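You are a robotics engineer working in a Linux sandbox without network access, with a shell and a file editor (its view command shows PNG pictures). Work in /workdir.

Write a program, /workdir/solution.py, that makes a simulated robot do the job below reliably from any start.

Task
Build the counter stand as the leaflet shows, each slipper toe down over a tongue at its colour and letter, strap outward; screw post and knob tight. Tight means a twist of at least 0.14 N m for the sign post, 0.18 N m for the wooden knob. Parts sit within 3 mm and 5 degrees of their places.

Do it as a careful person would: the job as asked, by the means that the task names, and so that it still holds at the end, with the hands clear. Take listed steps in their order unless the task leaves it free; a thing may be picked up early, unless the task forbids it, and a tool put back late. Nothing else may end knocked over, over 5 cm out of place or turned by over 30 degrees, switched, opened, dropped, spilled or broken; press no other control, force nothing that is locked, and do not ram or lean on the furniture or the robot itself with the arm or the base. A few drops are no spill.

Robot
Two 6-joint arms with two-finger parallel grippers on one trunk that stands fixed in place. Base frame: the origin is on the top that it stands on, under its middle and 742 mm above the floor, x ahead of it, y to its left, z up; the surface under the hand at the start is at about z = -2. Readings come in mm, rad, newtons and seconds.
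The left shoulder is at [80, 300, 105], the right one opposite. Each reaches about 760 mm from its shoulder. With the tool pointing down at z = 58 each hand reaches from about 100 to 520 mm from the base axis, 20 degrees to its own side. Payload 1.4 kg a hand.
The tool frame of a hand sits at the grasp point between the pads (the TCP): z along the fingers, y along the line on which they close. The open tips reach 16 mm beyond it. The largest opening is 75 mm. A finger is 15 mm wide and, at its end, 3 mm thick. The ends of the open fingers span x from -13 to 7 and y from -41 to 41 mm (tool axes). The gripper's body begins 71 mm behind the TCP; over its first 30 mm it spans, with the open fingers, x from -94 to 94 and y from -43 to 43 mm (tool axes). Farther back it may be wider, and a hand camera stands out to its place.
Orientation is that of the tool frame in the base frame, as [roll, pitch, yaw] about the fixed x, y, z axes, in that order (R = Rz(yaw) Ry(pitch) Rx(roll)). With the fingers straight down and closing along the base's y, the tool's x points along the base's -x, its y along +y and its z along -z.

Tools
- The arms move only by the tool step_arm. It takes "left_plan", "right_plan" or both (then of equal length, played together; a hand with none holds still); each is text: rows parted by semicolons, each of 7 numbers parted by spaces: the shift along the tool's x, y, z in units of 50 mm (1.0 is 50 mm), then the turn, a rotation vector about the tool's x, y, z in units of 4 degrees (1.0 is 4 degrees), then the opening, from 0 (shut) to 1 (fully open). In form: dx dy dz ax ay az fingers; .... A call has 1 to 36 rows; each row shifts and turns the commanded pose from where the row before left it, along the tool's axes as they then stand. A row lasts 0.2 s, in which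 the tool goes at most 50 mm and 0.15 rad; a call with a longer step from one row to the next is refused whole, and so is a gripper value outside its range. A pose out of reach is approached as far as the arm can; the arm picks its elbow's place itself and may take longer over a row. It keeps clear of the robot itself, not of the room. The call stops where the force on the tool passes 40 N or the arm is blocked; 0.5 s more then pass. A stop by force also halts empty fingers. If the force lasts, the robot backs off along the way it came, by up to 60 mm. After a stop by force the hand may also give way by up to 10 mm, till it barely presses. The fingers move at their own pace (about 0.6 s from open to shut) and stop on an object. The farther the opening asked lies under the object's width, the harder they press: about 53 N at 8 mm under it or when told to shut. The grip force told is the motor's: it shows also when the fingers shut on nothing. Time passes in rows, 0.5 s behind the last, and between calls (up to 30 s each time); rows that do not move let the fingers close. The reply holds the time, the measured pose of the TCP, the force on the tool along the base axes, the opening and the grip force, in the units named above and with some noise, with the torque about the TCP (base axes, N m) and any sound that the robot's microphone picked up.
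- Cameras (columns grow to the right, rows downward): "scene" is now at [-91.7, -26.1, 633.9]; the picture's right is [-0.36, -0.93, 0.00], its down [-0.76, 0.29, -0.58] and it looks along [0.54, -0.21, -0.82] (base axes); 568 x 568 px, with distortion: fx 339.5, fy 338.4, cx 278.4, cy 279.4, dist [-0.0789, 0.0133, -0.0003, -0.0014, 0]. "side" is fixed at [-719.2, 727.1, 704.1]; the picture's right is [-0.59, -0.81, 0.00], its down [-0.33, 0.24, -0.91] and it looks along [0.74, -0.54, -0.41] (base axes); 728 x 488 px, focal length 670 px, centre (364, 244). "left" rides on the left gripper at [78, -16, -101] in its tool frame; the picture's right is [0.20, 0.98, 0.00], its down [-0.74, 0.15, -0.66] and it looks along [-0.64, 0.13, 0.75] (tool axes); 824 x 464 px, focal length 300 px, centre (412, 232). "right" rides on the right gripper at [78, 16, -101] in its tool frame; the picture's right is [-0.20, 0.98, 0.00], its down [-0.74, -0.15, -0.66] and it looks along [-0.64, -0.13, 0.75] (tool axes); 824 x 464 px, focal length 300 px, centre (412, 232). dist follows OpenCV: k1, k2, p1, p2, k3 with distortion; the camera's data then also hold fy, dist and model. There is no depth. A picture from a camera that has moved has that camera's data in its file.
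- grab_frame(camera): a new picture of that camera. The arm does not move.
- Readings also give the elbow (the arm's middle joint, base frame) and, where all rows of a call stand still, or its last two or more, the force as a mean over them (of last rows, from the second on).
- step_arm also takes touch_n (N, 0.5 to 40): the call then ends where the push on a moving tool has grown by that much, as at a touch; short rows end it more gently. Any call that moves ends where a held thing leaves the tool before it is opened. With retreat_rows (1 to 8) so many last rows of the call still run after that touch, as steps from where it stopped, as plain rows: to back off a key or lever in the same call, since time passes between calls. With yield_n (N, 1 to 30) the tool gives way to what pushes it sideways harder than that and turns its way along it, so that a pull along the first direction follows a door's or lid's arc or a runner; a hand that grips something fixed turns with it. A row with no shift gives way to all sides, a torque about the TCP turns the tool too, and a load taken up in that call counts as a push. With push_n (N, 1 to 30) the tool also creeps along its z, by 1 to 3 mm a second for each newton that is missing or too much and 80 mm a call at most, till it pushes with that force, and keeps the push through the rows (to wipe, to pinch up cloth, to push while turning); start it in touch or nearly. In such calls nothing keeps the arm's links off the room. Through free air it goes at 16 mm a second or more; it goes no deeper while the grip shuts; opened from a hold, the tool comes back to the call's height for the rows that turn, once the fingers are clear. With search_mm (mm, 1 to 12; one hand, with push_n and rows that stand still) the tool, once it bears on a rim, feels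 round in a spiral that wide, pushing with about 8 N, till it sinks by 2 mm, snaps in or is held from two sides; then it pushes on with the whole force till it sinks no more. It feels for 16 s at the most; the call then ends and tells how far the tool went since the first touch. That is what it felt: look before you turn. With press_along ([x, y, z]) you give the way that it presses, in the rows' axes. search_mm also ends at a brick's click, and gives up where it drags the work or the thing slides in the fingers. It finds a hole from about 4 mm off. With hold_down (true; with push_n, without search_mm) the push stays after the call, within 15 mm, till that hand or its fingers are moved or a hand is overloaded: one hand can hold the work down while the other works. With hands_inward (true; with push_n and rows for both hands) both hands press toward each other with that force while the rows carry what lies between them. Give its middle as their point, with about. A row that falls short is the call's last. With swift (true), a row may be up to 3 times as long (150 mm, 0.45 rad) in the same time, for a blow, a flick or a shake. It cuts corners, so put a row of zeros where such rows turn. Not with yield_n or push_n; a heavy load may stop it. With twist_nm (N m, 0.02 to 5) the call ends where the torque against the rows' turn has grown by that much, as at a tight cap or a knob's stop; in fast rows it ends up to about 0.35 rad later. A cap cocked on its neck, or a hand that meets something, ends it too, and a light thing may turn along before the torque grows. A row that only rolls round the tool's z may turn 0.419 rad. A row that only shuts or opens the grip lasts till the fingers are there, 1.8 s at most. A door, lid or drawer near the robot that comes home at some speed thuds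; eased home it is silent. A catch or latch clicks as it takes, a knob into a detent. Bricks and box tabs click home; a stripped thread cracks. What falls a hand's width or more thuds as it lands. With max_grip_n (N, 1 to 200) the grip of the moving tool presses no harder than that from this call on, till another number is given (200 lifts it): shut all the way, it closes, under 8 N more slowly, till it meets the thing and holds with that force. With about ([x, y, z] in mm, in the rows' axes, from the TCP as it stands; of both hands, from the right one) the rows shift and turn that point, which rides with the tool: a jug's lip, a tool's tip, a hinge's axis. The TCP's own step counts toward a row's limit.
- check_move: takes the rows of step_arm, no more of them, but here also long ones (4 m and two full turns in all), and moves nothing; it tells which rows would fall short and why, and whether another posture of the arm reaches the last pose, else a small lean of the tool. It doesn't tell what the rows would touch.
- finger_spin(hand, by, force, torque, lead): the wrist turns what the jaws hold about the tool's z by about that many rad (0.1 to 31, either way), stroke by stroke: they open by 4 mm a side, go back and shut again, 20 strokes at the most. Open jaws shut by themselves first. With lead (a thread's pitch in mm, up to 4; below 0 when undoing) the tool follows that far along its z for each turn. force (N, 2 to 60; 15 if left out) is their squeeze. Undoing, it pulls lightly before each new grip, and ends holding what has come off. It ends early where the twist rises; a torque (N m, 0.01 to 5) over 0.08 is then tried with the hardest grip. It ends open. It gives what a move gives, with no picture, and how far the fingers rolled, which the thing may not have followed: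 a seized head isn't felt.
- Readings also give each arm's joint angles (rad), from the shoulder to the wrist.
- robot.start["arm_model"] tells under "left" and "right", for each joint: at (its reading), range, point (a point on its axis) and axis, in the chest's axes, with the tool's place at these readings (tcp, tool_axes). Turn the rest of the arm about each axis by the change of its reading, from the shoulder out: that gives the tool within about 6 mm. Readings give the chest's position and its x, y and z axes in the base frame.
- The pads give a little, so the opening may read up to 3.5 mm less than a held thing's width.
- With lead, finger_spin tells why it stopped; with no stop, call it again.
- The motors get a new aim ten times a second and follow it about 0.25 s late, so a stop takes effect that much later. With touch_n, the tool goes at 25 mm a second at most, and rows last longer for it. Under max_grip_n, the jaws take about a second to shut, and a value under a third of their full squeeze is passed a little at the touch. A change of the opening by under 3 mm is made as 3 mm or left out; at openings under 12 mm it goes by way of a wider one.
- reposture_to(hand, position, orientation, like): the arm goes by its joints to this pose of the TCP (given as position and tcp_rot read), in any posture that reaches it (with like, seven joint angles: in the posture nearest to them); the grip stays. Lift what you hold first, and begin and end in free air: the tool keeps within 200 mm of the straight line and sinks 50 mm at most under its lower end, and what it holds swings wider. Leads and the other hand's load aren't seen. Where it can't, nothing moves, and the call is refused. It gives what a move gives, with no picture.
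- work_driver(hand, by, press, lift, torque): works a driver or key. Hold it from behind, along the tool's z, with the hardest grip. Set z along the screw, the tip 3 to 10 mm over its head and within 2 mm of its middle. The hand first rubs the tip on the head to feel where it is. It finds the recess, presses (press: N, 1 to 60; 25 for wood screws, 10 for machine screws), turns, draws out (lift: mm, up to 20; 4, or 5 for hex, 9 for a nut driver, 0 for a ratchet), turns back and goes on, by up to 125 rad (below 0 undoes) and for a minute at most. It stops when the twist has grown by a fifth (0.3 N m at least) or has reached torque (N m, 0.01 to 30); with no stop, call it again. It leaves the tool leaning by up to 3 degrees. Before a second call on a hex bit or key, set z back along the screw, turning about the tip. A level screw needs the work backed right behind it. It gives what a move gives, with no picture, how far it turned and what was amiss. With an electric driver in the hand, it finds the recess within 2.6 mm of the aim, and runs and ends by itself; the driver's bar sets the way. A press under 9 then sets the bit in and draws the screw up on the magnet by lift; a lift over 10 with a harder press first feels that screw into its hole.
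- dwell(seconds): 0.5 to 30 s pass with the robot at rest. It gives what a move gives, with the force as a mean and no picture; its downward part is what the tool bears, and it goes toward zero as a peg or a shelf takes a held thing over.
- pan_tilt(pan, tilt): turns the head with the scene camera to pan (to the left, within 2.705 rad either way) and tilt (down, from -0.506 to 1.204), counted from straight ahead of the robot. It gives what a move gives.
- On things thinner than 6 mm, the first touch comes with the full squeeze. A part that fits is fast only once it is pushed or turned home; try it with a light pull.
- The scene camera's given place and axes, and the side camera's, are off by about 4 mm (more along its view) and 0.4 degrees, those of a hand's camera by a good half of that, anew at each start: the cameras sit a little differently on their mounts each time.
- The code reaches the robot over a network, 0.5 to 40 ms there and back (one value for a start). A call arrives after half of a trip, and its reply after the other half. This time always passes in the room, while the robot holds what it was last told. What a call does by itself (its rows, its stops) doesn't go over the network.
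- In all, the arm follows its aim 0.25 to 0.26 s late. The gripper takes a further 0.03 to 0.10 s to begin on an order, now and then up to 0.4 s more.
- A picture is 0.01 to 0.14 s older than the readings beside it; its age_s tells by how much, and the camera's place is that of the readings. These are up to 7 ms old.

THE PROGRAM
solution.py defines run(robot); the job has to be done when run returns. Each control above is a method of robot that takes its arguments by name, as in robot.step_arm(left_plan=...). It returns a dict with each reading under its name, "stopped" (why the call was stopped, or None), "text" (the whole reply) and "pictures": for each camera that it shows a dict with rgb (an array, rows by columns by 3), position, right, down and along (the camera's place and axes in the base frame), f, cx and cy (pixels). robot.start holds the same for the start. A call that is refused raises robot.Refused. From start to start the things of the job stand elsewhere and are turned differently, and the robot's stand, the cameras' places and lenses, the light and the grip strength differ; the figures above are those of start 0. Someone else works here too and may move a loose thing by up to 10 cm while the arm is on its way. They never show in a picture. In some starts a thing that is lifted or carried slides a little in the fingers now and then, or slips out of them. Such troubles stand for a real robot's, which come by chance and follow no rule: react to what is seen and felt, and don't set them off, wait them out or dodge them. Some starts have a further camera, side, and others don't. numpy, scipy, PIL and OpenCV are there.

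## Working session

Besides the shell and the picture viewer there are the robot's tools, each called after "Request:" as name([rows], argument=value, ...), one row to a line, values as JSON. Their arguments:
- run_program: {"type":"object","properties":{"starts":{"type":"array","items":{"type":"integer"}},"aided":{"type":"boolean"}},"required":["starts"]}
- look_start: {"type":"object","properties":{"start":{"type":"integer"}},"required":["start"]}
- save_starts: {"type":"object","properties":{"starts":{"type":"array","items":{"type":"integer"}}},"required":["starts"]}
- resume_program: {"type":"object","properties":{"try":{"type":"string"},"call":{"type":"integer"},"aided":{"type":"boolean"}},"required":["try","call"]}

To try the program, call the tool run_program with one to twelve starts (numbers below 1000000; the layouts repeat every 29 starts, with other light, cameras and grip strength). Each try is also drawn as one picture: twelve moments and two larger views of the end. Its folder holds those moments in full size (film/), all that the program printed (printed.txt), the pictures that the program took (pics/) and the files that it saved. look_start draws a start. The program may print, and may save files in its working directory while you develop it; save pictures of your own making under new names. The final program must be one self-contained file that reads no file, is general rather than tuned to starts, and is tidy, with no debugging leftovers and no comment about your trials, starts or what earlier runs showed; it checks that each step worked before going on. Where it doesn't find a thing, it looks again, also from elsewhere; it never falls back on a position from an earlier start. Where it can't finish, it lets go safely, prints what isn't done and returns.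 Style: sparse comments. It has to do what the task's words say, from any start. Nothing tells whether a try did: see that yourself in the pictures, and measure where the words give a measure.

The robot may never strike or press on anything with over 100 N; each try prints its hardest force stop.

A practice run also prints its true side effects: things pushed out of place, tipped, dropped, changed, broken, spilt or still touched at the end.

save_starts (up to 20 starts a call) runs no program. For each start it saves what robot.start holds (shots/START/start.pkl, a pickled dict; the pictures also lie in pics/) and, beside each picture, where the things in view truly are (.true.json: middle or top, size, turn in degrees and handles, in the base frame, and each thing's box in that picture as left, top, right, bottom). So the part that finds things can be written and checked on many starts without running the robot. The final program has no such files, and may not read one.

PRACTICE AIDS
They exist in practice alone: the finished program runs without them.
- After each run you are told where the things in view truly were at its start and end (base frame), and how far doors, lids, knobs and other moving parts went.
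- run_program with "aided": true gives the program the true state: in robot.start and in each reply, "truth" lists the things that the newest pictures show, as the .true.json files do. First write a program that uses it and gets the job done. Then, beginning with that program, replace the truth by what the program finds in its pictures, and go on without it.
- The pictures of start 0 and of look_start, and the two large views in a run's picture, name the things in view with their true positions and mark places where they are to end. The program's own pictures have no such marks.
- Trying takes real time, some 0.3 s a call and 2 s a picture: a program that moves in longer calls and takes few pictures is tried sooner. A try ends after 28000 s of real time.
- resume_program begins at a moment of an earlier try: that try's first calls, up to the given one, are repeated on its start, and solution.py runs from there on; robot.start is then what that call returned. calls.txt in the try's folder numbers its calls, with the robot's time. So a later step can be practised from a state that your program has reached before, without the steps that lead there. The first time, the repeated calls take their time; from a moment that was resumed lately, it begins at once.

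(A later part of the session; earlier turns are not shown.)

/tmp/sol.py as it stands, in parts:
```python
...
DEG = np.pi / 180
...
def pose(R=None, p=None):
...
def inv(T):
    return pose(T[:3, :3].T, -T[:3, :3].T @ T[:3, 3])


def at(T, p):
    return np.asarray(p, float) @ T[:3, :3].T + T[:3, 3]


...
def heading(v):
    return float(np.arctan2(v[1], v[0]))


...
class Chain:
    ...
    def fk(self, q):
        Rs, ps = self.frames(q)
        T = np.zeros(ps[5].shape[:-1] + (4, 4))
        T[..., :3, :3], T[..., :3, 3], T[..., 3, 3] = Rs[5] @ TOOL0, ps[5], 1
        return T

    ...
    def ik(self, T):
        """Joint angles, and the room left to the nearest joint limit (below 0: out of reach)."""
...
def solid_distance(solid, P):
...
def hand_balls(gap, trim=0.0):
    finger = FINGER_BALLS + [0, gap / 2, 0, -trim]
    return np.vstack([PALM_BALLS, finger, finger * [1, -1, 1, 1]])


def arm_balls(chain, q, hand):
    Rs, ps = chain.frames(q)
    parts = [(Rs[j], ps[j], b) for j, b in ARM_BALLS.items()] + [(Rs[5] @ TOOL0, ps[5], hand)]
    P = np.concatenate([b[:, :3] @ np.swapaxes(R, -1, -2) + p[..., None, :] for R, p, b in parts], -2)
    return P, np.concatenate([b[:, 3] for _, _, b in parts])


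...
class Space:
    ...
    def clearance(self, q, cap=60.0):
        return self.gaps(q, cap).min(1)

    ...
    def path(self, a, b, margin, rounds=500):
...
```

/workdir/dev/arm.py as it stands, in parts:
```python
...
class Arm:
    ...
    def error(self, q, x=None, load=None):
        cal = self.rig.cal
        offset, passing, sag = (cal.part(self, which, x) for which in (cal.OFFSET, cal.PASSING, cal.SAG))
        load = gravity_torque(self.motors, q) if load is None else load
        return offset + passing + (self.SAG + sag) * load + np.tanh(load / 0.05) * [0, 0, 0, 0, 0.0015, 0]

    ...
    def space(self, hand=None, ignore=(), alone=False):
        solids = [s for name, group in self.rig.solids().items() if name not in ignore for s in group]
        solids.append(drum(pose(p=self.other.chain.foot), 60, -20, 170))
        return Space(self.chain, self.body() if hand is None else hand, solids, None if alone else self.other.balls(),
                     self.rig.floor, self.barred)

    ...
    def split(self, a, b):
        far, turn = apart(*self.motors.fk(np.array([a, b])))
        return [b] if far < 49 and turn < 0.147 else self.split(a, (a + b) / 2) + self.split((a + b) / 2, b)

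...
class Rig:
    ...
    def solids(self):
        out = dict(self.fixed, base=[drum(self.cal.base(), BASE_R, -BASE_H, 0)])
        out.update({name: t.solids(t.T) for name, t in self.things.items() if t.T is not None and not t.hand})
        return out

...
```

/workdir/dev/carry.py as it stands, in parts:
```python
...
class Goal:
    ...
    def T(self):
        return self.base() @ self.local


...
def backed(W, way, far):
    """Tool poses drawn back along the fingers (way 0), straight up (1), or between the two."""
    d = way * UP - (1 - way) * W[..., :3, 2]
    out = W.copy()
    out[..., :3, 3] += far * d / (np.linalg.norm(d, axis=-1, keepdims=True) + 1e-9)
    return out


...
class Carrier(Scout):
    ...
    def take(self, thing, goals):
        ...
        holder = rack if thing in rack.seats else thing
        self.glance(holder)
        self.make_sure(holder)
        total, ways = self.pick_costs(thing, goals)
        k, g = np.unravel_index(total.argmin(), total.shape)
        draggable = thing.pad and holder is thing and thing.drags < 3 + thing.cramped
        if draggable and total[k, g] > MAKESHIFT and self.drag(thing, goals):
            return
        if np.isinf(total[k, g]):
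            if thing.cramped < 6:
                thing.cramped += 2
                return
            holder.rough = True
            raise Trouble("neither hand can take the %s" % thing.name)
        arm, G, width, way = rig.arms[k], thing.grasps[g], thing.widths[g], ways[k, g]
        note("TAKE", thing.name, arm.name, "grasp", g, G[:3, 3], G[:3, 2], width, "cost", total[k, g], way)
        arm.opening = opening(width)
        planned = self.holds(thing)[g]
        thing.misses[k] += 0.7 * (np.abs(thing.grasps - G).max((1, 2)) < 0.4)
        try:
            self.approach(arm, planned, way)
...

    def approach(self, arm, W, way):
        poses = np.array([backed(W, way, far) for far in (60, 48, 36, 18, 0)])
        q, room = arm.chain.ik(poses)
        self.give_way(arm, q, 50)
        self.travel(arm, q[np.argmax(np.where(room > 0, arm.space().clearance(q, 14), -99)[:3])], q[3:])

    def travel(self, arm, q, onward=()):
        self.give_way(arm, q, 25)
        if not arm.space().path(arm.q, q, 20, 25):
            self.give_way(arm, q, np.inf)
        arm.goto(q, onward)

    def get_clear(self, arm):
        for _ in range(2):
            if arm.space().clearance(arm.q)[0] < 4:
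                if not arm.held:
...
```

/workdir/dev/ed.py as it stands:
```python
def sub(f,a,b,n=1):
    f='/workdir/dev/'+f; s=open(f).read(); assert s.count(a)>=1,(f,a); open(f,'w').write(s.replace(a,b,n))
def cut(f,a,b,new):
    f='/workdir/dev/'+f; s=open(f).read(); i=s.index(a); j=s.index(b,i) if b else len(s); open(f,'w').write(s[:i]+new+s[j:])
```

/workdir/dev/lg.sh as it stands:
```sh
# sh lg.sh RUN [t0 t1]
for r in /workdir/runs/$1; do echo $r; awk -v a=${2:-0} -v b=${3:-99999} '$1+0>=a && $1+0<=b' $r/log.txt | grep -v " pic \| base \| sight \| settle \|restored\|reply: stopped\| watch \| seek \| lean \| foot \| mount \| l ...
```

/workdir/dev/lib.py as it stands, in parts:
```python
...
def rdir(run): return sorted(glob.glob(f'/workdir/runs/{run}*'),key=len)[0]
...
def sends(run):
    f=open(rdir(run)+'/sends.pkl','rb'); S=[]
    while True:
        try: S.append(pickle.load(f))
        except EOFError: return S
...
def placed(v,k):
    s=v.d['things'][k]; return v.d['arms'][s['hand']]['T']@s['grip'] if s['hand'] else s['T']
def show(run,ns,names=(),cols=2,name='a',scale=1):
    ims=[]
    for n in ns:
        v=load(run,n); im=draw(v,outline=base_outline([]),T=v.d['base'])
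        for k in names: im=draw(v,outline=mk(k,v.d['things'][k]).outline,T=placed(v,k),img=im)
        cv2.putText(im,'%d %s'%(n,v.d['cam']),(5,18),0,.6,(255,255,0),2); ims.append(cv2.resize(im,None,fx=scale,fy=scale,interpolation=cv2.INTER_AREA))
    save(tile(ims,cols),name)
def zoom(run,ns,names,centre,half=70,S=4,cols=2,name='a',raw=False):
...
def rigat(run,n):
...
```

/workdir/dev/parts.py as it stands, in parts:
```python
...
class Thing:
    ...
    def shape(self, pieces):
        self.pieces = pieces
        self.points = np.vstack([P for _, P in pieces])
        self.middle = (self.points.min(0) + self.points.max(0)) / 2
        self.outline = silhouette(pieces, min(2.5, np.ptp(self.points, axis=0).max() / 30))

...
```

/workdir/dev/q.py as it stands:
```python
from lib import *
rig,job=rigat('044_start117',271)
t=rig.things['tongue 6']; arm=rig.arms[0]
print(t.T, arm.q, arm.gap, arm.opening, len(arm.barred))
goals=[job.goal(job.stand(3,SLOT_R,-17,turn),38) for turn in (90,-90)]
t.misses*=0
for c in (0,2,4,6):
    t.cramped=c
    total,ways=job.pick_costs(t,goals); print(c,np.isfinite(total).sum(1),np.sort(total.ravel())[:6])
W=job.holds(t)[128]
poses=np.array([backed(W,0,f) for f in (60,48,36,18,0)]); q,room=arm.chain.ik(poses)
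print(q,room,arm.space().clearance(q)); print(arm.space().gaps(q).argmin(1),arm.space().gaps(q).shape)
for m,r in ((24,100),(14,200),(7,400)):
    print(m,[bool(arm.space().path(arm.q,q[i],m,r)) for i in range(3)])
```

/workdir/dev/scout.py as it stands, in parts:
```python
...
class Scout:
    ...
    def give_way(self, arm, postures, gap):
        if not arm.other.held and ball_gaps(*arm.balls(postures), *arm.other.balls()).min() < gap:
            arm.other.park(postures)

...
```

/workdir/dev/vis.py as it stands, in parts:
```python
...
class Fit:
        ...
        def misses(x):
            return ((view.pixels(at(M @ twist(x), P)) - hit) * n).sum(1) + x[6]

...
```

```bash
cd /workdir/dev; cat > e.py <<'EOF'
from ed import *
sub('carry.py','''        if np.isinf(total[k, g]):
            if thing.cramped < 6:
                thing.cramped += 2
                return
            holder.rough''','''        if thing.cramped < 6 and (np.isinf(total[k, g]) or thing.misses[k, g] > thing.cramped + 1):
            thing.cramped += 2
            return
        if np.isinf(total[k, g]):
            holder.rough''')
cut('carry.py','''    def approach(self''','''    def travel(self''','''    def approach(self, arm, W, way):
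        """Go to where the fingers can slide on to W: from behind it, or failing that from beside it."""
        q, room = arm.chain.ik(np.array([backed(W, way, far) for far in (60, 48, 36, 18, 0)]))
        self.give_way(arm, q, 50)
        try:
            self.travel(arm, q[np.argmax(np.where(room > 0, arm.space().clearance(q, 14), -99)[:3])], q[3:])
        except Blocked:
            poses = [backed(W, way, far) @ pose(p=[x, 0, 0]) for far in (45, 30) for x in (-25, 25, -38, 38)]
            beside, room = arm.chain.ik(np.array(poses))
            clear = np.where(room > 0, arm.space().clearance(beside, 14), 0)
            if clear.max() < 5:
                raise
            self.travel(arm, beside[clear.argmax()], q[3:])

''')
EOF
python3 e.py; cat >> q.py <<'EOF'
poses = [backed(W, 0, far) @ pose(p=[x, 0, 0]) for far in (45, 30) for x in (-25, 25, -38, 38)]
b,room=arm.chain.ik(np.array(poses)); c=np.where(room > 0, arm.space().clearance(b, 14), 0); print(room,c,bool(arm.space().path(arm.q,b[c.argmax()],24,100)))
EOF
python3 q.py | tail -1; sh lg.sh 044_start124 480 600 | cut -c1-150;  sh lg.sh 044_start133 1330 1700 | cut -c1-150
```

```text
[ 0.05 -0.03  0.07 -0.05  0.11  0.03  0.13  0.  ] [ 6.77  0.   14.    0.    4.99  2.46 14.    2.64] True
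/workdir/runs/044_start124
 492.7 slot 1 [-7.1 1.1 -10.4]
 497.0 SLID tongue 6 [6.0 4.0 -4.0] 1.16 1.11
 497.0 feel 1 4
 511.5 slot 2 [4.3 1.8 -14.3]
 521.6 DESYNC left [-3.3 20.7 -5.7 16.7 3.7 -5.3] 4.93 0.02
 537.9 CHECKPOINT 308 
 537.9 TROUBLE the tongue 6 did not stay in its place
 567.0 TAKE tongue 6 left grasp 343 [0.0 16.5 90.0] [0.00 -1.00 0.00] 36 cost 11.05 0.00
 595.3 TAKE tongue 6 right grasp 17 [0.0 0.0 103.0] [0.50 0.00 -0.87] 4 cost 4.79 0.00
/workdir/runs/044_start133
1330.9 left stopped in row 5 the torque grew by the amount asked
1330.9 stroke 3.72 0.28 stopped in row 5  2.00 23.60 [0.19 -0.14 -0.11] [-0.4 1.5 -0.5]
1335.5 left stopped in row 4 the torque grew by the amount asked
1335.5 stroke 3.72 0.19 stopped in row 4  1.35 23.60 [0.02 0.05 -0.06] [-0.50 0.70 -1.00]
1342.7 MOUNTED post [1.1 1.5 -0.4 0.0 0.0 0.0]
1342.7 CHECKPOINT 740 the sign cpu 71
1343.9 TAKE sign left grasp 208 [0.0 0.0 34.0] [0.77 0.00 -0.64] 20 cost 3.11 0.00
1356.6 CHECKPOINT 749 
1356.6 TROUBLE no clear way for the left arm
1371.3 TAKE sign left grasp 208 [0.0 0.0 34.0] [0.77 0.00 -0.64] 20 cost 4.12 0.00
1396.7 TAKE sign left grasp 229 [0.0 0.0 34.0] [-0.77 0.00 -0.64] 20 cost 3.45 0.00
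1434.3 TAKE sign left grasp 420 [40.0 0.0 34.0] [0.64 0.00 -0.77] 20 cost 4.50 0.00
1454.5 closed 19.20 20 53.20 [0.42 -0.90 -0.32] [0.58 -0.55 -0.25 0.18 -0.30 -0.40]
1471.5 DESYNC right [-4.1 -9.3 -25.7 11.7 15.3 1.9] 5.47 0.01
1474.1 feel 1 3
1485.8 seat 0 [0.1 0.1 -6.7] [3.3 -0.4 3.1]
1485.8 seated? [0.3 0.0 -6.7]
1485.8 sign down [0.3 0.0 52.3] [3.3 -0.4 3.1]
1489.2 sign down [1.3 -0.0 45.2] [-4.5 2.0 2.4]
1493.0 sign down [3.6 0.0 41.9] [-3.1 1.6 4.3]
1496.9 sign down [3.6 0.2 41.2] [-2.0 1.5 7.2]
1501.0 sign down [4.1 0.2 40.3] [-2.2 1.0 4.8]
1505.1 sign down [2.3 0.1 23.8] [-1.9 2.0 -1.8]
1508.4 sign down [1.7 0.0 7.1] [-3.6 1.7 -1.6]
1511.8 sign down [0.7 -0.1 -2.9] [-4.7 2.0 -4.8]
1515.2 MOUNTED sign [-0.34 0.76 0.03 0.58 -0.00 0.57]
1515.2 sign off 59.56 0.00
1524.7 closed 19.20 20 53.00 [0.67 -0.22 -0.78] [0.38 0.10 -0.64 0.02 0.29 -0.22]
1531.0 MOUNTED sign [0.91 -0.17 0.38 -0.03 0.04 -0.65]
1531.0 sign off 29.32 0.00
1541.4 closed 19.50 20 52.70 [2.2 -0.8 -0.3] [1.4 0.1 1.4 0.1 0.0 -0.2]
1547.0 MOUNTED sign [0.3 0.4 0.1 -0.1 -0.1 -1.1]
1547.0 sign off 13.70 0.00
1559.5 closed 19.20 20 53.10 [-0.6 -0.4 -2.3] [-0.49 0.38 -0.76 0.14 0.24 0.38]
1565.1 MOUNTED sign [-0.0 -1.2 0.3 0.2 -0.1 2.1]
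1565.1 sign off 2.69 2.66
1573.9 closed 19.20 20 52.50 [-0.4 0.7 -3.3] [-0.14 -0.16 -0.29 0.00 0.03 0.06]
1578.9 MOUNTED sign [-0.3 -0.1 -0.1 -0.1 -0.0 4.3]
1578.9 sign off 2.23 4.00
1587.3 closed 19.20 20 53.10 [-0.3 1.2 -2.8] [1.7 -0.1 -0.6 0.1 0.4 0.3]
1592.5 MOUNTED sign [-0.1 0.0 0.0 -0.1 -0.0 5.5]
1592.5 sign off 1.80 4.00
1601.3 closed 19.20 20 53.00 [1.9 1.4 -2.8] [-1.8 0.6 -0.2 0.2 -0.2 -0.4]
1606.2 MOUNTED sign [0.1 0.1 -0.1 -0.0 0.0 5.4]
1606.2 sign off 1.77 4.00
1614.4 closed 19.20 20 53.10 [0.4 0.7 -1.9] [-0.92 0.44 0.55 -0.05 0.21 -0.04]
1619.6 MOUNTED sign [-0.1 -0.2 0.3 -0.1 -0.1 5.0]
1619.6 sign off 1.67 4.00
1626.7 closed 19.20 20 52.70 [0.2 0.0 -1.9] [-0.8 -0.6 -1.6 0.2 0.2 0.1]
1631.4 MOUNTED sign [0.2 -0.1 -0.1 -0.1 0.0 4.7]
1631.4 CHECKPOINT 912 
1631.4 TROUBLE the sign is not square to its place
1634.9 sign off 1.36 0.00
1634.9 CHECKPOINT 914 the knob cpu 103
1636.0 TAKE knob left grasp 297 [-3.1 1.8 25.5] [0.61 -0.35 -0.71] 32 cost 5.77 0.00
1655.5 closed 30.10 32 52.90 [1.7 -0.4 -3.3] [1.1 -0.1 -0.4 0.0 0.2 -0.2]
1671.1 feel 1 4
1686.9 seat 0 [0.1 -1.5 -4.6] [2.2 2.1 3.2]
1686.9 seated? [-0.1 -0.7 -3.5]
1690.3 swung
1692.2 thread -54.00 -0.77 0.51 [-4.3 -1.3 -6.3]
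1699.1 SCREW left [-0.97 0.00 -0.26] -0.97 -60.00 -174.00 -88.50 247.50
```

```bash
cd /workdir/dev; for s in 116 118 120 121 122 124 125 126 128 132 133; do echo $s $(grep -E "sign off|MOUNTED sign" ../runs/044_start$s/log.txt | tail -3 | cut -c8-90 | tr '\n' ' '); done; awk '$1>=455 && $1<=540' ../runs/044_start124/log.txt | grep -v " pic \| base \| seek " | cut -c1-150 | sed 's/settle \[[^]]*\] \[[^]]*\] \[[^]]*\]/settle/' | head -50
```

```text
116 MOUNTED sign [0.67 -0.16 0.05 0.12 -0.07 0.03] sign off -0.97 0.00 MOUNTED sign [-0.01 0.04 -0.18 0.03 -0.01 -0.22]
118 MOUNTED sign [-0.53 0.51 0.53 -0.22 0.04 0.48] sign off -0.53 0.00 MOUNTED sign [-0.5 -1.5 0.0 -0.0 0.0 -0.5]
120 MOUNTED sign [0.24 -0.65 0.22 0.12 -0.16 0.24] sign off -0.20 0.03 MOUNTED sign [-0.03 0.20 -0.05 0.00 0.03 -0.81]
121 MOUNTED sign [0.40 -0.27 0.59 0.16 0.22 0.08] sign off -0.93 0.00 MOUNTED sign [-0.0 -0.0 -0.1 0.1 -0.1 -2.4]
122 MOUNTED sign [0.51 -0.11 -0.33 -0.30 0.13 -0.52] sign off -0.21 0.23 MOUNTED sign [-0.34 -0.09 0.16 0.11 0.08 -0.11]
124 MOUNTED sign [0.24 0.60 0.11 0.24 0.10 0.91] sign off 1.46 1.35 MOUNTED sign [-0.01 0.05 0.38 -0.13 -0.29 0.27]
125 MOUNTED sign [0.25 0.22 0.21 0.00 -0.09 -0.06] sign off -1.05 0.00 MOUNTED sign [-0.76 -0.26 0.00 -0.18 0.03 0.78]
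126 MOUNTED sign [0.07 0.05 0.36 0.08 -0.15 0.66] sign off 0.49 0.00 MOUNTED sign [-0.1 0.0 0.4 0.1 0.0 -1.0]
128 MOUNTED sign [0.24 -0.11 0.13 -0.06 -0.19 0.25] sign off 0.68 0.64 MOUNTED sign [-0.40 0.62 -0.10 0.04 -0.13 0.93]
132 MOUNTED sign [0.24 0.02 -0.17 -0.19 0.05 -0.33] sign off 0.31 1.02 MOUNTED sign [-0.0 -0.9 -0.0 0.0 -0.2 -4.7]
133 MOUNTED sign [0.2 -0.1 -0.1 -0.1 0.0 4.7] sign off 1.36 0.00 MOUNTED sign [0.50 -0.16 -0.63 0.12 -0.02 0.09]
 460.7   sight tongue 6 left True 76 0.94 21 [0.9 1.7 0.1 1.6 -0.2 -0.2 -0.2] 1.04
 460.7   sight tongue 6 right True 53 0.68 6 [-0.08 0.53 0.77 -0.37 -0.04 -0.08 -0.07] 1.48
 462.9   sight tongue 6 left True 77 0.96 10 [0.06 0.02 -0.20 0.18 0.00 -0.08 -0.39] 0.88
 462.9   sight tongue 6 right True 30 0.50 6 [-0.02 0.07 0.04 -0.09 -0.02 0.03 -0.03] 0.30
 462.9 feel 1 4
 467.9    settle [-0.88 -0.19 0.89]
 476.5 slot 0 [5.1 3.3 -0.1]
 478.2   sight tongue 6 left True 78 0.96 10 [-0.04 -0.20 -0.18 0.05 0.09 -0.09 -0.35] 1.03
 478.2   sight tongue 6 right False 33 0.43 6 [0.01 -0.03 -0.01 -0.04 -0.02 -0.01 0.00] 1.03
 478.2 SLID tongue 6 [4.0 10.0 -4.0] 1.07 1.01
 478.2   sight tongue 6 right False 47 0.49 42 [0.8 3.8 9.1 4.1 -0.4 1.2 -0.0] 1.03
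 478.2   sight tongue 6 left True 69 0.81 42 [0.2 3.0 0.0 3.6 -0.0 -0.2 -0.0] 0.89
 478.2 feel 1 4
 484.1    settle [0.01 -0.38 0.94]
 492.7 slot 1 [-7.1 1.1 -10.4]
 497.0   sight tongue 6 left True 83 0.89 11 [0.5 -4.3 0.7 -2.3 -0.2 0.2 0.6] 8.86
 497.0   sight tongue 6 right False 54 0.14 6 [-0.12 0.31 0.25 -0.14 -0.01 0.15 -0.10] 8.86
 497.0 SLID tongue 6 [6.0 4.0 -4.0] 1.16 1.11
 497.0   sight tongue 6 right True 59 0.52 43 [0.7 9.2 1.1 7.1 -0.2 -0.5 0.0] 2.28
 497.0   sight tongue 6 left True 88 0.61 12 [-1.1 -1.0 -0.0 -0.3 0.5 -0.5 -0.4] 1.60
 497.0 feel 1 4
 502.9    settle [-0.35 0.00 0.95]
 511.5 slot 2 [4.3 1.8 -14.3]
 516.9   sight tongue 6 left False 92 0.15 15 [-0.01 0.15 -0.30 0.97 -0.98 -0.03 -0.03] 0.47
 516.9   sight tongue 6 right False 45 0.11 17 [0.0 -0.3 -0.3 -2.0 -0.4 0.1 -0.0] 0.47
 521.6 DESYNC left [-3.3 20.7 -5.7 16.7 3.7 -5.3] 4.93 0.02
 526.1   sight tongue 6 right False 91 0.14 19 [-0.2 -0.2 -0.9 -2.1 -0.7 0.3 -0.1] 5.13
 532.7   sight tongue 6 right False 90 0.15 18 [-0.1 0.2 -0.3 1.3 -0.4 -0.1 -0.1] 5.04
 537.9   sight tongue 6 left False 78 0.13 18 [-0.01 0.06 -0.03 0.54 -0.06 -0.05 -0.02] 7.29
 537.9 CHECKPOINT 308 
 537.9 TROUBLE the tongue 6 did not stay in its place
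```

```bash
cd /workdir/dev; awk '$1>=440 && $1<=520' ../runs/044_start124/log.txt | grep -E " pic |TAKE" | cut -c1-120 | awk '{print $1,$2,$3,$4,($2=="TAKE"?$0:"")}' | tr '\n' ';'; cat > q.py <<'EOF'
from lib import *
import re
L=[l.split() for l in open(rdir('044_start124')+'/log.txt')]
ns=[int(w[2]) for w in L if len(w)>3 and w[1]=='pic' and 462<float(w[0])<517]
zoom('044_start124',ns,['tongue 6'],lambda v: at(placed(v,'tongue 6'),[0,0,35]),half=75,S=2,cols=4)
EOF
python3 q.py
```

```text
440.7 pic 258 scene ;440.7 pic 259 left ;460.7 pic 268 left ;460.7 pic 269 right ;462.9 pic 271 left ;462.9 pic 272 right ;478.2 pic 278 left ;478.2 pic 279 right ;497.0 pic 286 left ;497.0 pic 287 right ;516.9 pic 295 left ;516.9 pic 296 right ;
```

View /workdir/v/a.jpg

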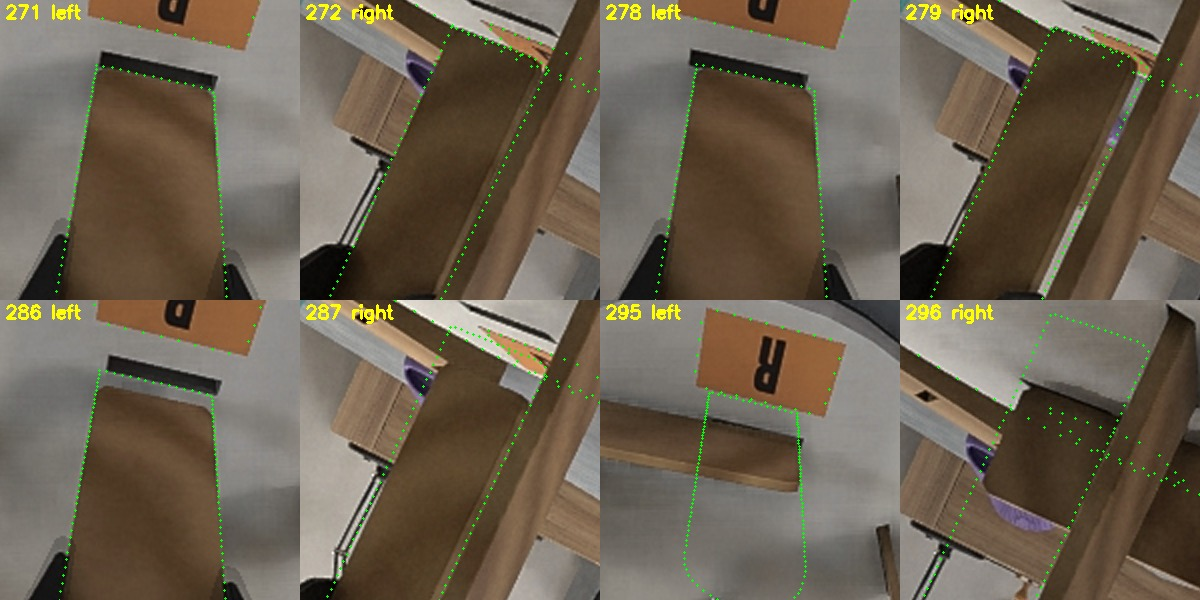

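```bash
cd /workdir/dev; cat > q.py <<'EOF'
import re,glob,numpy as np
ok=[];n=[]
for f in sorted(glob.glob('/workdir/runs/0[234]*/log.txt')):
    if int(f[14:17])<26: continue
    last=None
    for l in open(f):
        m=re.search(r' slot (\d+) \[(\S+) (\S+) (\S+)\]',l)
        if m:
            if last and last[3]<-6: print(f[14:27],'deep but retried',last)
            last=[float(x) for x in m.groups()]
        if 'MOUNTED tongue' in l and last: ok.append(last); last=None
        if 'TROUBLE' in l and 'tongue' in l and last: print(f[14:27],l.strip(),last); last=None
ok=np.array(ok); print(len(ok),np.bincount(ok[:,0].astype(int)))
for j in (1,2): print(np.percentile(np.abs(ok[:,j]),[50,90,97,99,100]))
print(np.percentile(ok[:,3],[0,1,10,50,90,99,100]))
print(ok[np.hypot(ok[:,1],ok[:,2])>3])
EOF
python3 q.py
```

```text
044_start124/ deep but retried [1.0, -7.1, 1.1, -10.4]
044_start124/ 537.9 TROUBLE the tongue 6 did not stay in its place [2.0, 4.3, 1.8, -14.3]
314 [304  10]
[0.8   1.6   2.2   2.874 4.8  ]
[0.5   1.57  2.6   4.131 5.   ]
[-21.7   -20.357 -17.47  -15.    -13.03  -11.613 -10.6  ]
[[  0.   -1.4  -5.  -21.7]
 [  0.   -0.5  -4.3 -20.5]
 [  0.   -4.8  -0.1 -19.4]
 [  0.    3.2   0.8 -18.9]
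 [  0.    1.4   2.9 -13.6]
 [  0.    1.7   2.9 -15.5]
 [  0.    2.2   3.  -19.2]
 [  0.   -3.7  -0.2 -16.4]
 [  0.    1.7   4.8 -15. ]
 [  0.   -1.9  -2.6 -19.3]
 [  0.   -0.1   4.5 -14.4]]
```

```bash
cd /workdir/dev; grep -E "REST|lean\?|NUDGE|RETAKE|MOUNTED.*slipper" ../runs/044_start133/log.txt | awk '$1>1900 || /REST 5/' | cut -c1-130; cat > q.py <<'EOF'
from lib import *
L=[l.split() for l in open(rdir('044_start133')+'/log.txt')]
print([(w[0],int(w[2]),w[3]) for w in L if len(w)>3 and w[1]=='pic' and 1560<float(w[0])<1612])
print([(w[0],int(w[2])) for w in L if len(w)>3 and w[1]=='pic' and w[3]=='scene' and 600<float(w[0])])
EOF
python3 q.py
```

```text
 565.9 REST 5 mid -1.3 10.0 toe 1.6 1.1 up -1.4 lean -2.0 6.3 yaw -0.4  true 
1999.0 lean? 0 113.01 0.94 mid 13.1 9.2 toe -4.9 -0.9 up -0.1 lean 14.4 6.4 yaw -6.8  true 
2006.2 lean? 1 138.54 0.81 mid 1.7 8.9 toe -0.6 -1.7 up -3.8 lean 1.6 7.6 yaw 0.1  true 
2008.6 lean? 2 96.33 0.80 mid -14.8 7.9 toe 1.4 -3.0 up -1.5 lean -11.5 7.8 yaw -0.4  true 
2014.2 lean? 3 140.91 0.88 mid 7.1 10.0 toe -1.3 -1.5 up 1.2 lean 6.5 8.0 yaw -2.3  true 
2025.2 lean? 4 77.33 0.94 mid 12.1 11.0 toe -6.2 1.3 up 0.7 lean 13.5 6.7 yaw -2.3  true 
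2030.2 lean? 5 4.99 0.03 mid -10.3 9.6 toe -0.2 2.4 up -1.1 lean -7.2 5.0 yaw 0.2  true 
2035.4 lean? 5 53.03 0.51 mid 2.8 4.7 toe -2.0 1.2 up 0.3 lean 3.1 2.5 yaw 1.4  true 
2038.8 lean? 5 10.82 0.07 mid -15.2 9.7 toe 0.1 2.4 up -1.0 lean -11.1 5.0 yaw 0.9  true 
2050.0 MOUNTED orange slipper 2 [-6.1 4.0 -22.5 17.4 2.7 -4.7]
2055.0 RETAKE right 54.00 15.24
2055.0 MOUNTED purple slipper 2 [0.1 0.8 -1.1 0.9 -2.6 0.0]
2072.7 MOUNTED purple slipper 2 [-2.7 -0.0 2.4 -2.0 0.3 0.1]
2072.7 REST 0 mid -3.5 10.5 toe -2.8 1.7 up 0.4 lean -0.6 6.2 yaw 0.4  true 
2077.8 RETAKE left 18.40 -13.95
2077.8 MOUNTED teal slipper 1 [3.0 -0.8 0.3 0.1 -0.2 0.7]
2091.6 MOUNTED teal slipper 1 [0.6 1.4 -1.4 1.4 0.8 0.1]
2091.6 REST 2 mid -0.1 6.7 toe 0.6 2.7 up -0.6 lean -0.6 2.8 yaw 0.8  true 
2091.6 NUDGE 3 left 2.23 [0.67 -0.04 -0.74] [-7.5 0.0 -0.7]
2114.9 RETAKE left 55.50 13.51
2114.9 MOUNTED orange slipper 1 [0.9 1.0 -0.4 0.1 -0.3 1.1]
2131.9 MOUNTED orange slipper 1 [0.8 0.2 2.7 -2.1 -0.7 1.0]
2131.9 REST 4 mid -0.5 10.7 toe -0.7 1.7 up 0.1 lean 0.3 6.3 yaw -0.6  true 
2135.2 lean? 0 118.18 0.98 mid -3.6 9.8 toe -2.8 2.0 up -0.3 lean -0.8 5.4 yaw 0.7  true 
2142.8 lean? 1 131.05 0.82 mid -0.8 8.8 toe -1.4 -1.7 up -2.1 lean 0.4 7.4 yaw -0.1  true 
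2150.9 lean? 2 137.92 0.94 mid 0.7 10.1 toe 3.1 2.8 up 1.0 lean -1.6 5.2 yaw -0.4  true 
2153.3 lean? 3 137.03 0.86 mid 7.2 9.8 toe -1.4 -1.8 up 0.4 lean 6.4 8.2 yaw -1.1  true 
2158.3 lean? 4 106.92 0.83 mid -1.0 9.9 toe -1.3 2.3 up -1.4 lean 0.1 5.4 yaw 0.4  true 
2162.5 lean? 5 76.49 0.80 mid 4.1 -6.4 toe -0.0 0.7 up 0.2 lean 3.1 -5.0 yaw -1.6  true 
2167.7 RETAKE left 18.40 8.44
2167.7 MOUNTED teal slipper 2 [-1.4 2.3 -0.8 0.5 0.7 -0.7]
2182.9 MOUNTED teal slipper 2 [-0.0 1.0 1.2 -2.8 0.4 -1.1]
2182.9 REST 3 mid -1.1 9.2 toe -1.6 -0.7 up -0.5 lean 0.4 7.0 yaw -0.3  true 
2189.3 lean? 2 131.15 0.79 mid 4.4 11.5 toe 3.1 3.9 up -2.0 lean 0.8 5.3 yaw 0.7  true 
2192.6 lean? 3 155.63 0.92 mid -1.8 10.3 toe -2.7 1.0 up -0.0 lean 0.6 6.6 yaw 0.4  true 
2196.0 lean? 4 123.41 0.91 mid -8.4 10.1 toe 0.1 2.0 up -0.2 lean -6.5 5.6 yaw 2.0  true 
2210.6 RETAKE left 55.50 -7.78
2210.6 MOUNTED orange slipper 1 [1.0 -0.6 1.2 -1.0 -0.7 0.4]
2225.0 MOUNTED orange slipper 1 [2.2 -0.5 3.3 -3.9 0.1 1.7]
2225.0 REST 4 mid 1.2 11.4 toe -0.2 -0.1 up 0.8 lean 1.0 8.1 yaw 0.2  true 
[('1565.1', 857, 'left'), ('1565.1', 858, 'right'), ('1568.5', 861, 'right'), ('1578.9', 868, 'left'), ('1578.9', 869, 'right'), ('1582.1', 872, 'right'), ('1592.5', 879, 'left'), ('1592.5', 880, 'right'), ('1595.8', 883, 'right'), ('1606.2', 890, 'left'), ('1606.2', 891, 'right'), ('1609.2', 894, 'right')]
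[('652.7', 388), ('658.8', 392), ('728.0', 438), ('735.5', 442), ('831.1', 494), ('837.0', 498), ('950.5', 563), ('956.7', 567), ('1072.4', 633), ('1083.8', 639), ('1343.9', 742), ('1355.4', 746), ('1356.6', 749), ('1367.0', 755), ('1378.8', 762), ('1380.0', 765), ('1415.7', 778), ('1417.0', 781), ('1450.6', 794), ('1636.0', 916), ('1649.9', 922)]
```

```bash
cd /workdir/dev; cat > q.py <<'EOF'
from lib import *
zoom('044_start133',[639,742,746,755,762,778,794,916],[],lambda v: at(v.d['base'],[0,0,90]),half=75,S=2,cols=4,raw=True)
show('044_start133',[872,880],['sign'],name='b',scale=.75)
EOF
python3 q.py; awk '$1>=1343 && $1<=1455' ../runs/044_start133/log.txt | grep -v " base \| seek [^s]" | cut -c1-130 | head -50
```

```text
1343.9   pic 742 scene the sign
1343.9   seek sign 0.79/0.89 0.79/0.89
1343.9 TAKE sign left grasp 208 [0.0 0.0 34.0] [0.77 0.00 -0.64] 20 cost 3.11 0.00
1355.4   pic 746 scene the sign
1355.4   seek sign 0.52/0.82 0.52/0.82 0.11/0.42 0.11/0.42
1355.4   pic 747 left the sign
1355.4   sight sign left False 133 0.37 41 [-1.3 4.2 1.2 0.0 -0.0 2.6 0.1] 3.13
1356.6   pic 749 scene the sign
1356.6   seek sign 0.51/0.80 0.51/0.80 0.10/0.39 0.10/0.39
1356.6 CHECKPOINT 749 
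1356.6 TROUBLE no clear way for the left arm
1367.0   pic 755 scene the sign
1367.0   seek sign 0.79/0.89 0.79/0.89
1371.3   pic 758 left the sign
1371.3   seek sign 0.77/0.97 0.77/0.97 0.07/0.23 0.07/0.23
1371.3 TAKE sign left grasp 208 [0.0 0.0 34.0] [0.77 0.00 -0.64] 20 cost 4.12 0.00
1378.8   pic 762 scene the sign
1378.8   seek sign 0.55/0.82 0.55/0.82 0.08/0.43 0.08/0.43
1378.8   pic 763 left the sign
1378.8   sight sign left False 144 0.48 42 [-0.3 1.0 0.3 0.0 0.0 1.1 0.1] 3.51
1380.0   pic 765 scene the sign
1380.0   seek sign 0.54/0.81 0.54/0.81 0.07/0.40 0.07/0.40
1396.7   pic 771 right the sign
1396.7   seek sign 0.86/0.92 0.86/0.92
1396.7 TAKE sign left grasp 229 [0.0 0.0 34.0] [-0.77 0.00 -0.64] 20 cost 3.45 0.00
1415.7   pic 778 scene the sign
1415.7   seek sign 0.55/0.83 0.55/0.83 0.10/0.39 0.10/0.39
1415.7   pic 779 left the sign
1415.7   sight sign left False 133 0.50 42 [0.4 -3.9 1.9 -0.1 0.1 3.4 0.2] 2.81
1417.0   pic 781 scene the sign
1417.0   seek sign 0.55/0.83 0.55/0.83 0.10/0.38 0.10/0.38
1434.3   pic 787 right the sign
1434.3   seek sign 0.92/0.98 0.92/0.98
1434.3 TAKE sign left grasp 420 [40.0 0.0 34.0] [0.64 0.00 -0.77] 20 cost 4.50 0.00
1450.6   pic 794 scene the sign
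1450.6   seek sign 0.34/0.78 0.34/0.78 0.05/0.20 0.05/0.20
1450.6   pic 795 left the sign
1450.6   sight sign left True 120 0.84 55 [1.2 0.1 1.4 -0.0 -0.1 -0.1 0.1] 2.06
1454.5 closed 19.20 20 53.20 [0.42 -0.90 -0.32] [0.58 -0.55 -0.25 0.18 -0.30 -0.40]
```

View /workdir/v/a.jpg

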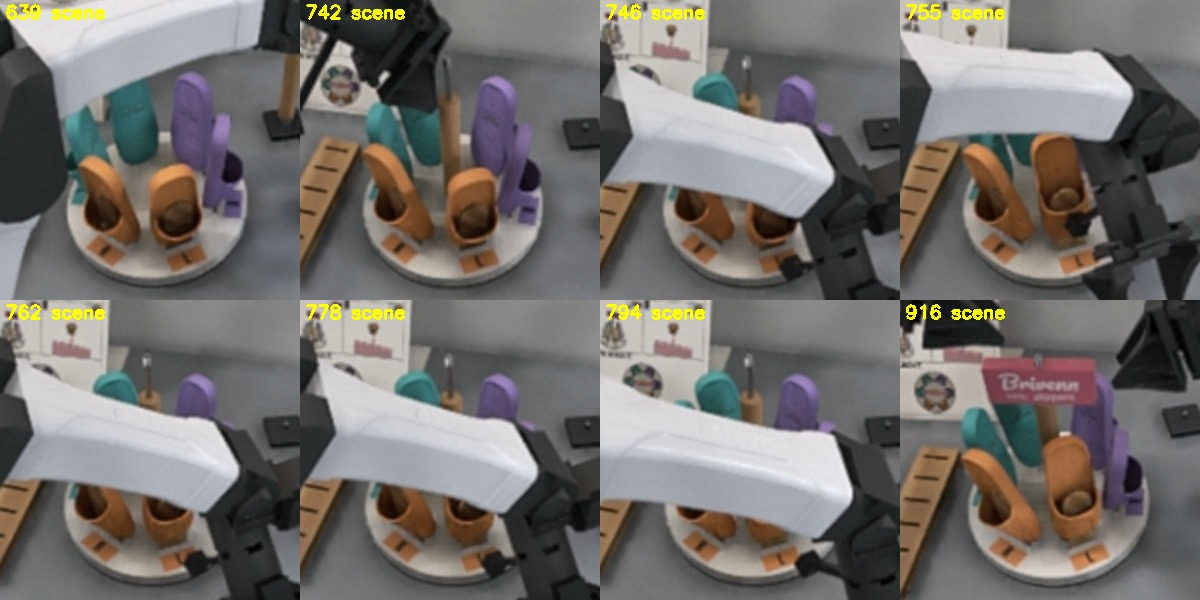

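View /workdir/v/b.jpg

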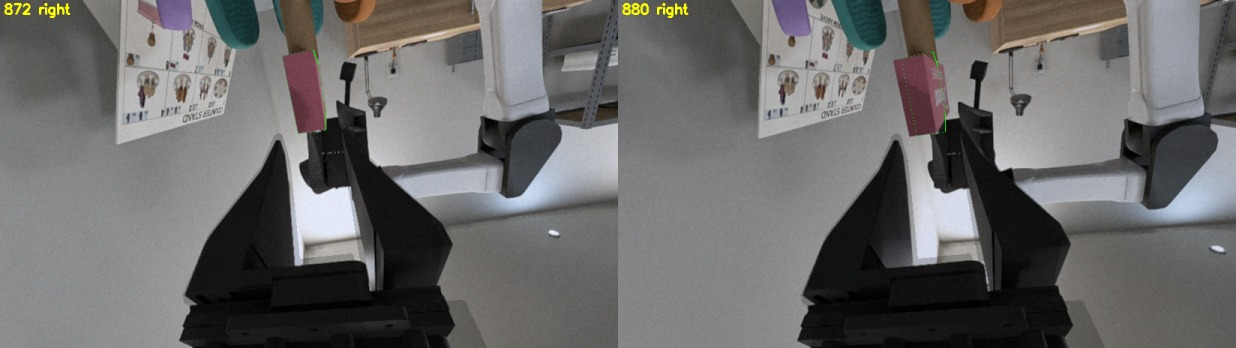

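```bash
cd /workdir/dev; cat > q.py <<'EOF'
from lib import *
run='044_start133'
rig,job=rigat(run,749); S=sends(run); arm=rig.arms[0]; sl=job.slippers[5]
for s in S:
    if 742<s['n']<756 and s['arm']=='left' and len(s['aims']):
        A=np.reshape(s['aims'],(-1,6)); q=A+arm.error(A); arm.gap=s['gap']
        P,r=arm_balls(arm.chain,q,hand_balls(arm.gap))
        d=np.min([solid_distance(x,P)-r for x in sl.solids(sl.T)],0)
        print(s['n'],d.min(1).round(),d.argmin(1)[d.min(1).argmin()],d.shape[1])
        q=s['reading']+arm.error(s['reading']); P,r=arm_balls(arm.chain,q,hand_balls(arm.gap)); print('   end',np.min([solid_distance(x,P)-r for x in sl.solids(sl.T)]).round(1), arm.space().clearance(q))
rig,job=rigat(run,912); arm=rig.arms[1]; A=rig.things['sign'].T
for s in S:
    if 872<s['n']<892:
        q=s['reading']+arm.error(s['reading']); T=inv(A)@arm.chain.fk(q); q=s['aim']+arm.error(s['aim']); T2=inv(A)@arm.chain.fk(q)
        print(s['n'],T[:3,3],round(heading(T[:3,1])/DEG,1),T[:3,2],T2[:3,3],s['gap'],s['F'])
EOF
python3 q.py; sed -n 742,756p ../runs/044_start133/calls.txt | tr '\n' ';'
```

```text
744 [ 76.  89. 103. 113. 119. 121. 112.  99.  99. 111. 129. 126. 128. 133. 144. 161. 174. 182. 185. 164. 137. 113.  92.  77.  69.  68.  56.  50.  48.  35.  20.  17.  16.
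  15.] 29 62
   end 14.7 [3.15]
751 [  7.  -2. -12. -17. -20. -21.] 28 62
   end -19.2 [-19.15]
753 [-25. -35. -25. -33. -29. -27. -26.] 28 62
   end -30.1 [-30.07]
873 [41.87 -1.28 34.69] -88.9 [-0.94 -0.02 -0.35] [37.36  2.93 32.82] 36.3 [-4.4 -4.  -1.2]
874 [40.49 -0.31 31.97] -89.0 [-0.94 -0.02 -0.35] [36.39  2.68 30.29] 36.3 [-2.4 -4.2 -2.9]
875 [40.52 -0.04 32.12] -89.2 [-0.94 -0.02 -0.35] [36.39  2.68 30.29] 19.2 [-4.6 -4.9  0.9]
876 [40.56 -4.77 32.96] -95.0 [-0.93  0.08 -0.35] [40.07 -6.82 41.75] 19.2 [6.1 3.  2.6]
877 [40.57 -4.68 33.76] -95.0 [-0.94  0.08 -0.34] [40.07 -6.82 41.75] 36.3 [4.7 4.3 2.1]
878 [97.95 -9.17 55.77] -95.4 [-0.94  0.09 -0.34] [101.18 -12.24  58.89] 36.3 [3.4 3.9 2.1]
882 [96.01  0.03 53.74] -89.3 [-0.94 -0.01 -0.34] [92.95  0.49 48.07] 36.3 [-1.1 -0.7  0.8]
884 [42.66 -1.96 33.11] -89.6 [-0.94 -0.01 -0.35] [37.21  2.74 33.17] 36.3 [-3.8 -3.9 -2.4]
885 [39.19 -2.15 35.43] -89.4 [-0.94 -0.01 -0.34] [35.3   0.62 33.46] 36.3 [-2.5 -2.5 -1.4]
886 [38.92 -0.81 35.13] -89.6 [-0.94 -0.   -0.34] [35.3   0.62 33.46] 19.2 [-5.1 -4.5  1. ]
887 [39.33 -4.68 35.74] -94.8 [-0.94  0.08 -0.33] [39.87 -6.81 41.96] 19.2 [5.4 3.1 3.2]
888 [40.13 -5.17 35.12] -95.0 [-0.94  0.09 -0.34] [39.87 -6.81 41.96] 36.3 [4.1 3.3 2.1]
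889 [97.59 -9.92 52.6 ] -95.3 [-0.94  0.09 -0.34] [101.16 -12.7   59.62] 36.3 [ 1.3  1.6 -0.7]
742 1343.9 s grab_frame;743 1346.9 s check_move;744 1354.4 s step_arm;745 1355.4 s pan_tilt;746 1355.4 s grab_frame;747 1355.5 s grab_frame;748 1356.6 s pan_tilt;749 1356.6 s grab_frame;750 1361.1 s step_arm;751 1363.0 s step_arm;752 1363.9 s step_arm;753 1366.0 s step_arm;754 1367.0 s pan_tilt;755 1367.0 s grab_frame;756 1367.6 s check_move;
```

```bash
cd /workdir/dev; for f in ../runs/0[234]*/log.txt; do n=$(grep -c "sign off" $f); [ $n -gt 1 ] && echo $(echo $f | cut -c9-20) $(grep "sign off" $f | awk '{printf "%s(%s) ", $4,$5}'); done; cat > q.py <<'EOF'
from lib import *
show('044_start133',[747,779],['sign'],scale=.75)
EOF
python3 q.py
```

```text
024_start10/ -3.60() -2.04() -0.25()
024_start6/l 60.08() -0.59()
026_start18/ 89.72() 44.65() 22.94() 0.77() -3.35() -1.47() -3.26() -0.65()
026_start2/l -59.98() -29.78() -14.75() -2.90() -2.73() -2.63() -2.53() -2.46() -2.40() -0.49()
026_start3/l -59.48() -29.50() -1.46()
026_start6/l -30.07() 0.10()
028_start4/l -60.70(0.00) 0.01(0.07)
028_start51/ 59.11(0.00) -0.14(0.00)
035_start68/ -5.32(0.00) -0.12(0.00)
035_start78/ 28.78(0.00) -0.40(0.00)
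039_start58/ -30.99(0.00) -1.39(1.38)
039_start62/ -61.13(0.00) -0.04(0.06)
039_start65/ 5.57(0.00) 0.90(0.30)
039_start71/ -89.82(0.00) -0.55(0.56)
039_start77/ 59.75(0.00) 0.28(0.31)
039_start80/ 59.32(0.00) -0.88(0.00)
043_start100 -90.83(0.00) 0.09(0.00)
043_start101 -1.93(0.00) 0.32(0.00)
043_start106 59.73(0.00) -0.04(0.07)
043_start107 28.84(0.00) -0.61(0.00)
043_start109 26.75(0.00) 0.36(0.30)
043_start112 -1.70(0.00) 1.13(0.00)
043_start90/ -60.94(0.00) -29.24(0.00) -2.00(1.75) -0.15(2.22)
043_start98/ -59.34(0.00) -28.66(0.00) -0.59(0.63)
044_start120 -60.21(0.00) -0.20(0.03)
044_start122 -33.24(0.00) -0.21(0.23)
044_start124 59.49(0.00) 1.46(1.35)
044_start126 -3.85(0.00) 0.49(0.00)
044_start128 59.36(0.00) 29.28(0.00) 0.68(0.64)
044_start132 -60.89(0.00) -31.29(0.96) -15.16(0.18) 0.57(0.00) -5.17(0.00) 0.31(1.02)
044_start133 59.56(0.00) 29.32(0.00) 13.70(0.00) 2.69(2.66) 2.23(4.00) 1.80(4.00) 1.77(4.00) 1.67(4.00) 1.36(0.00)
```

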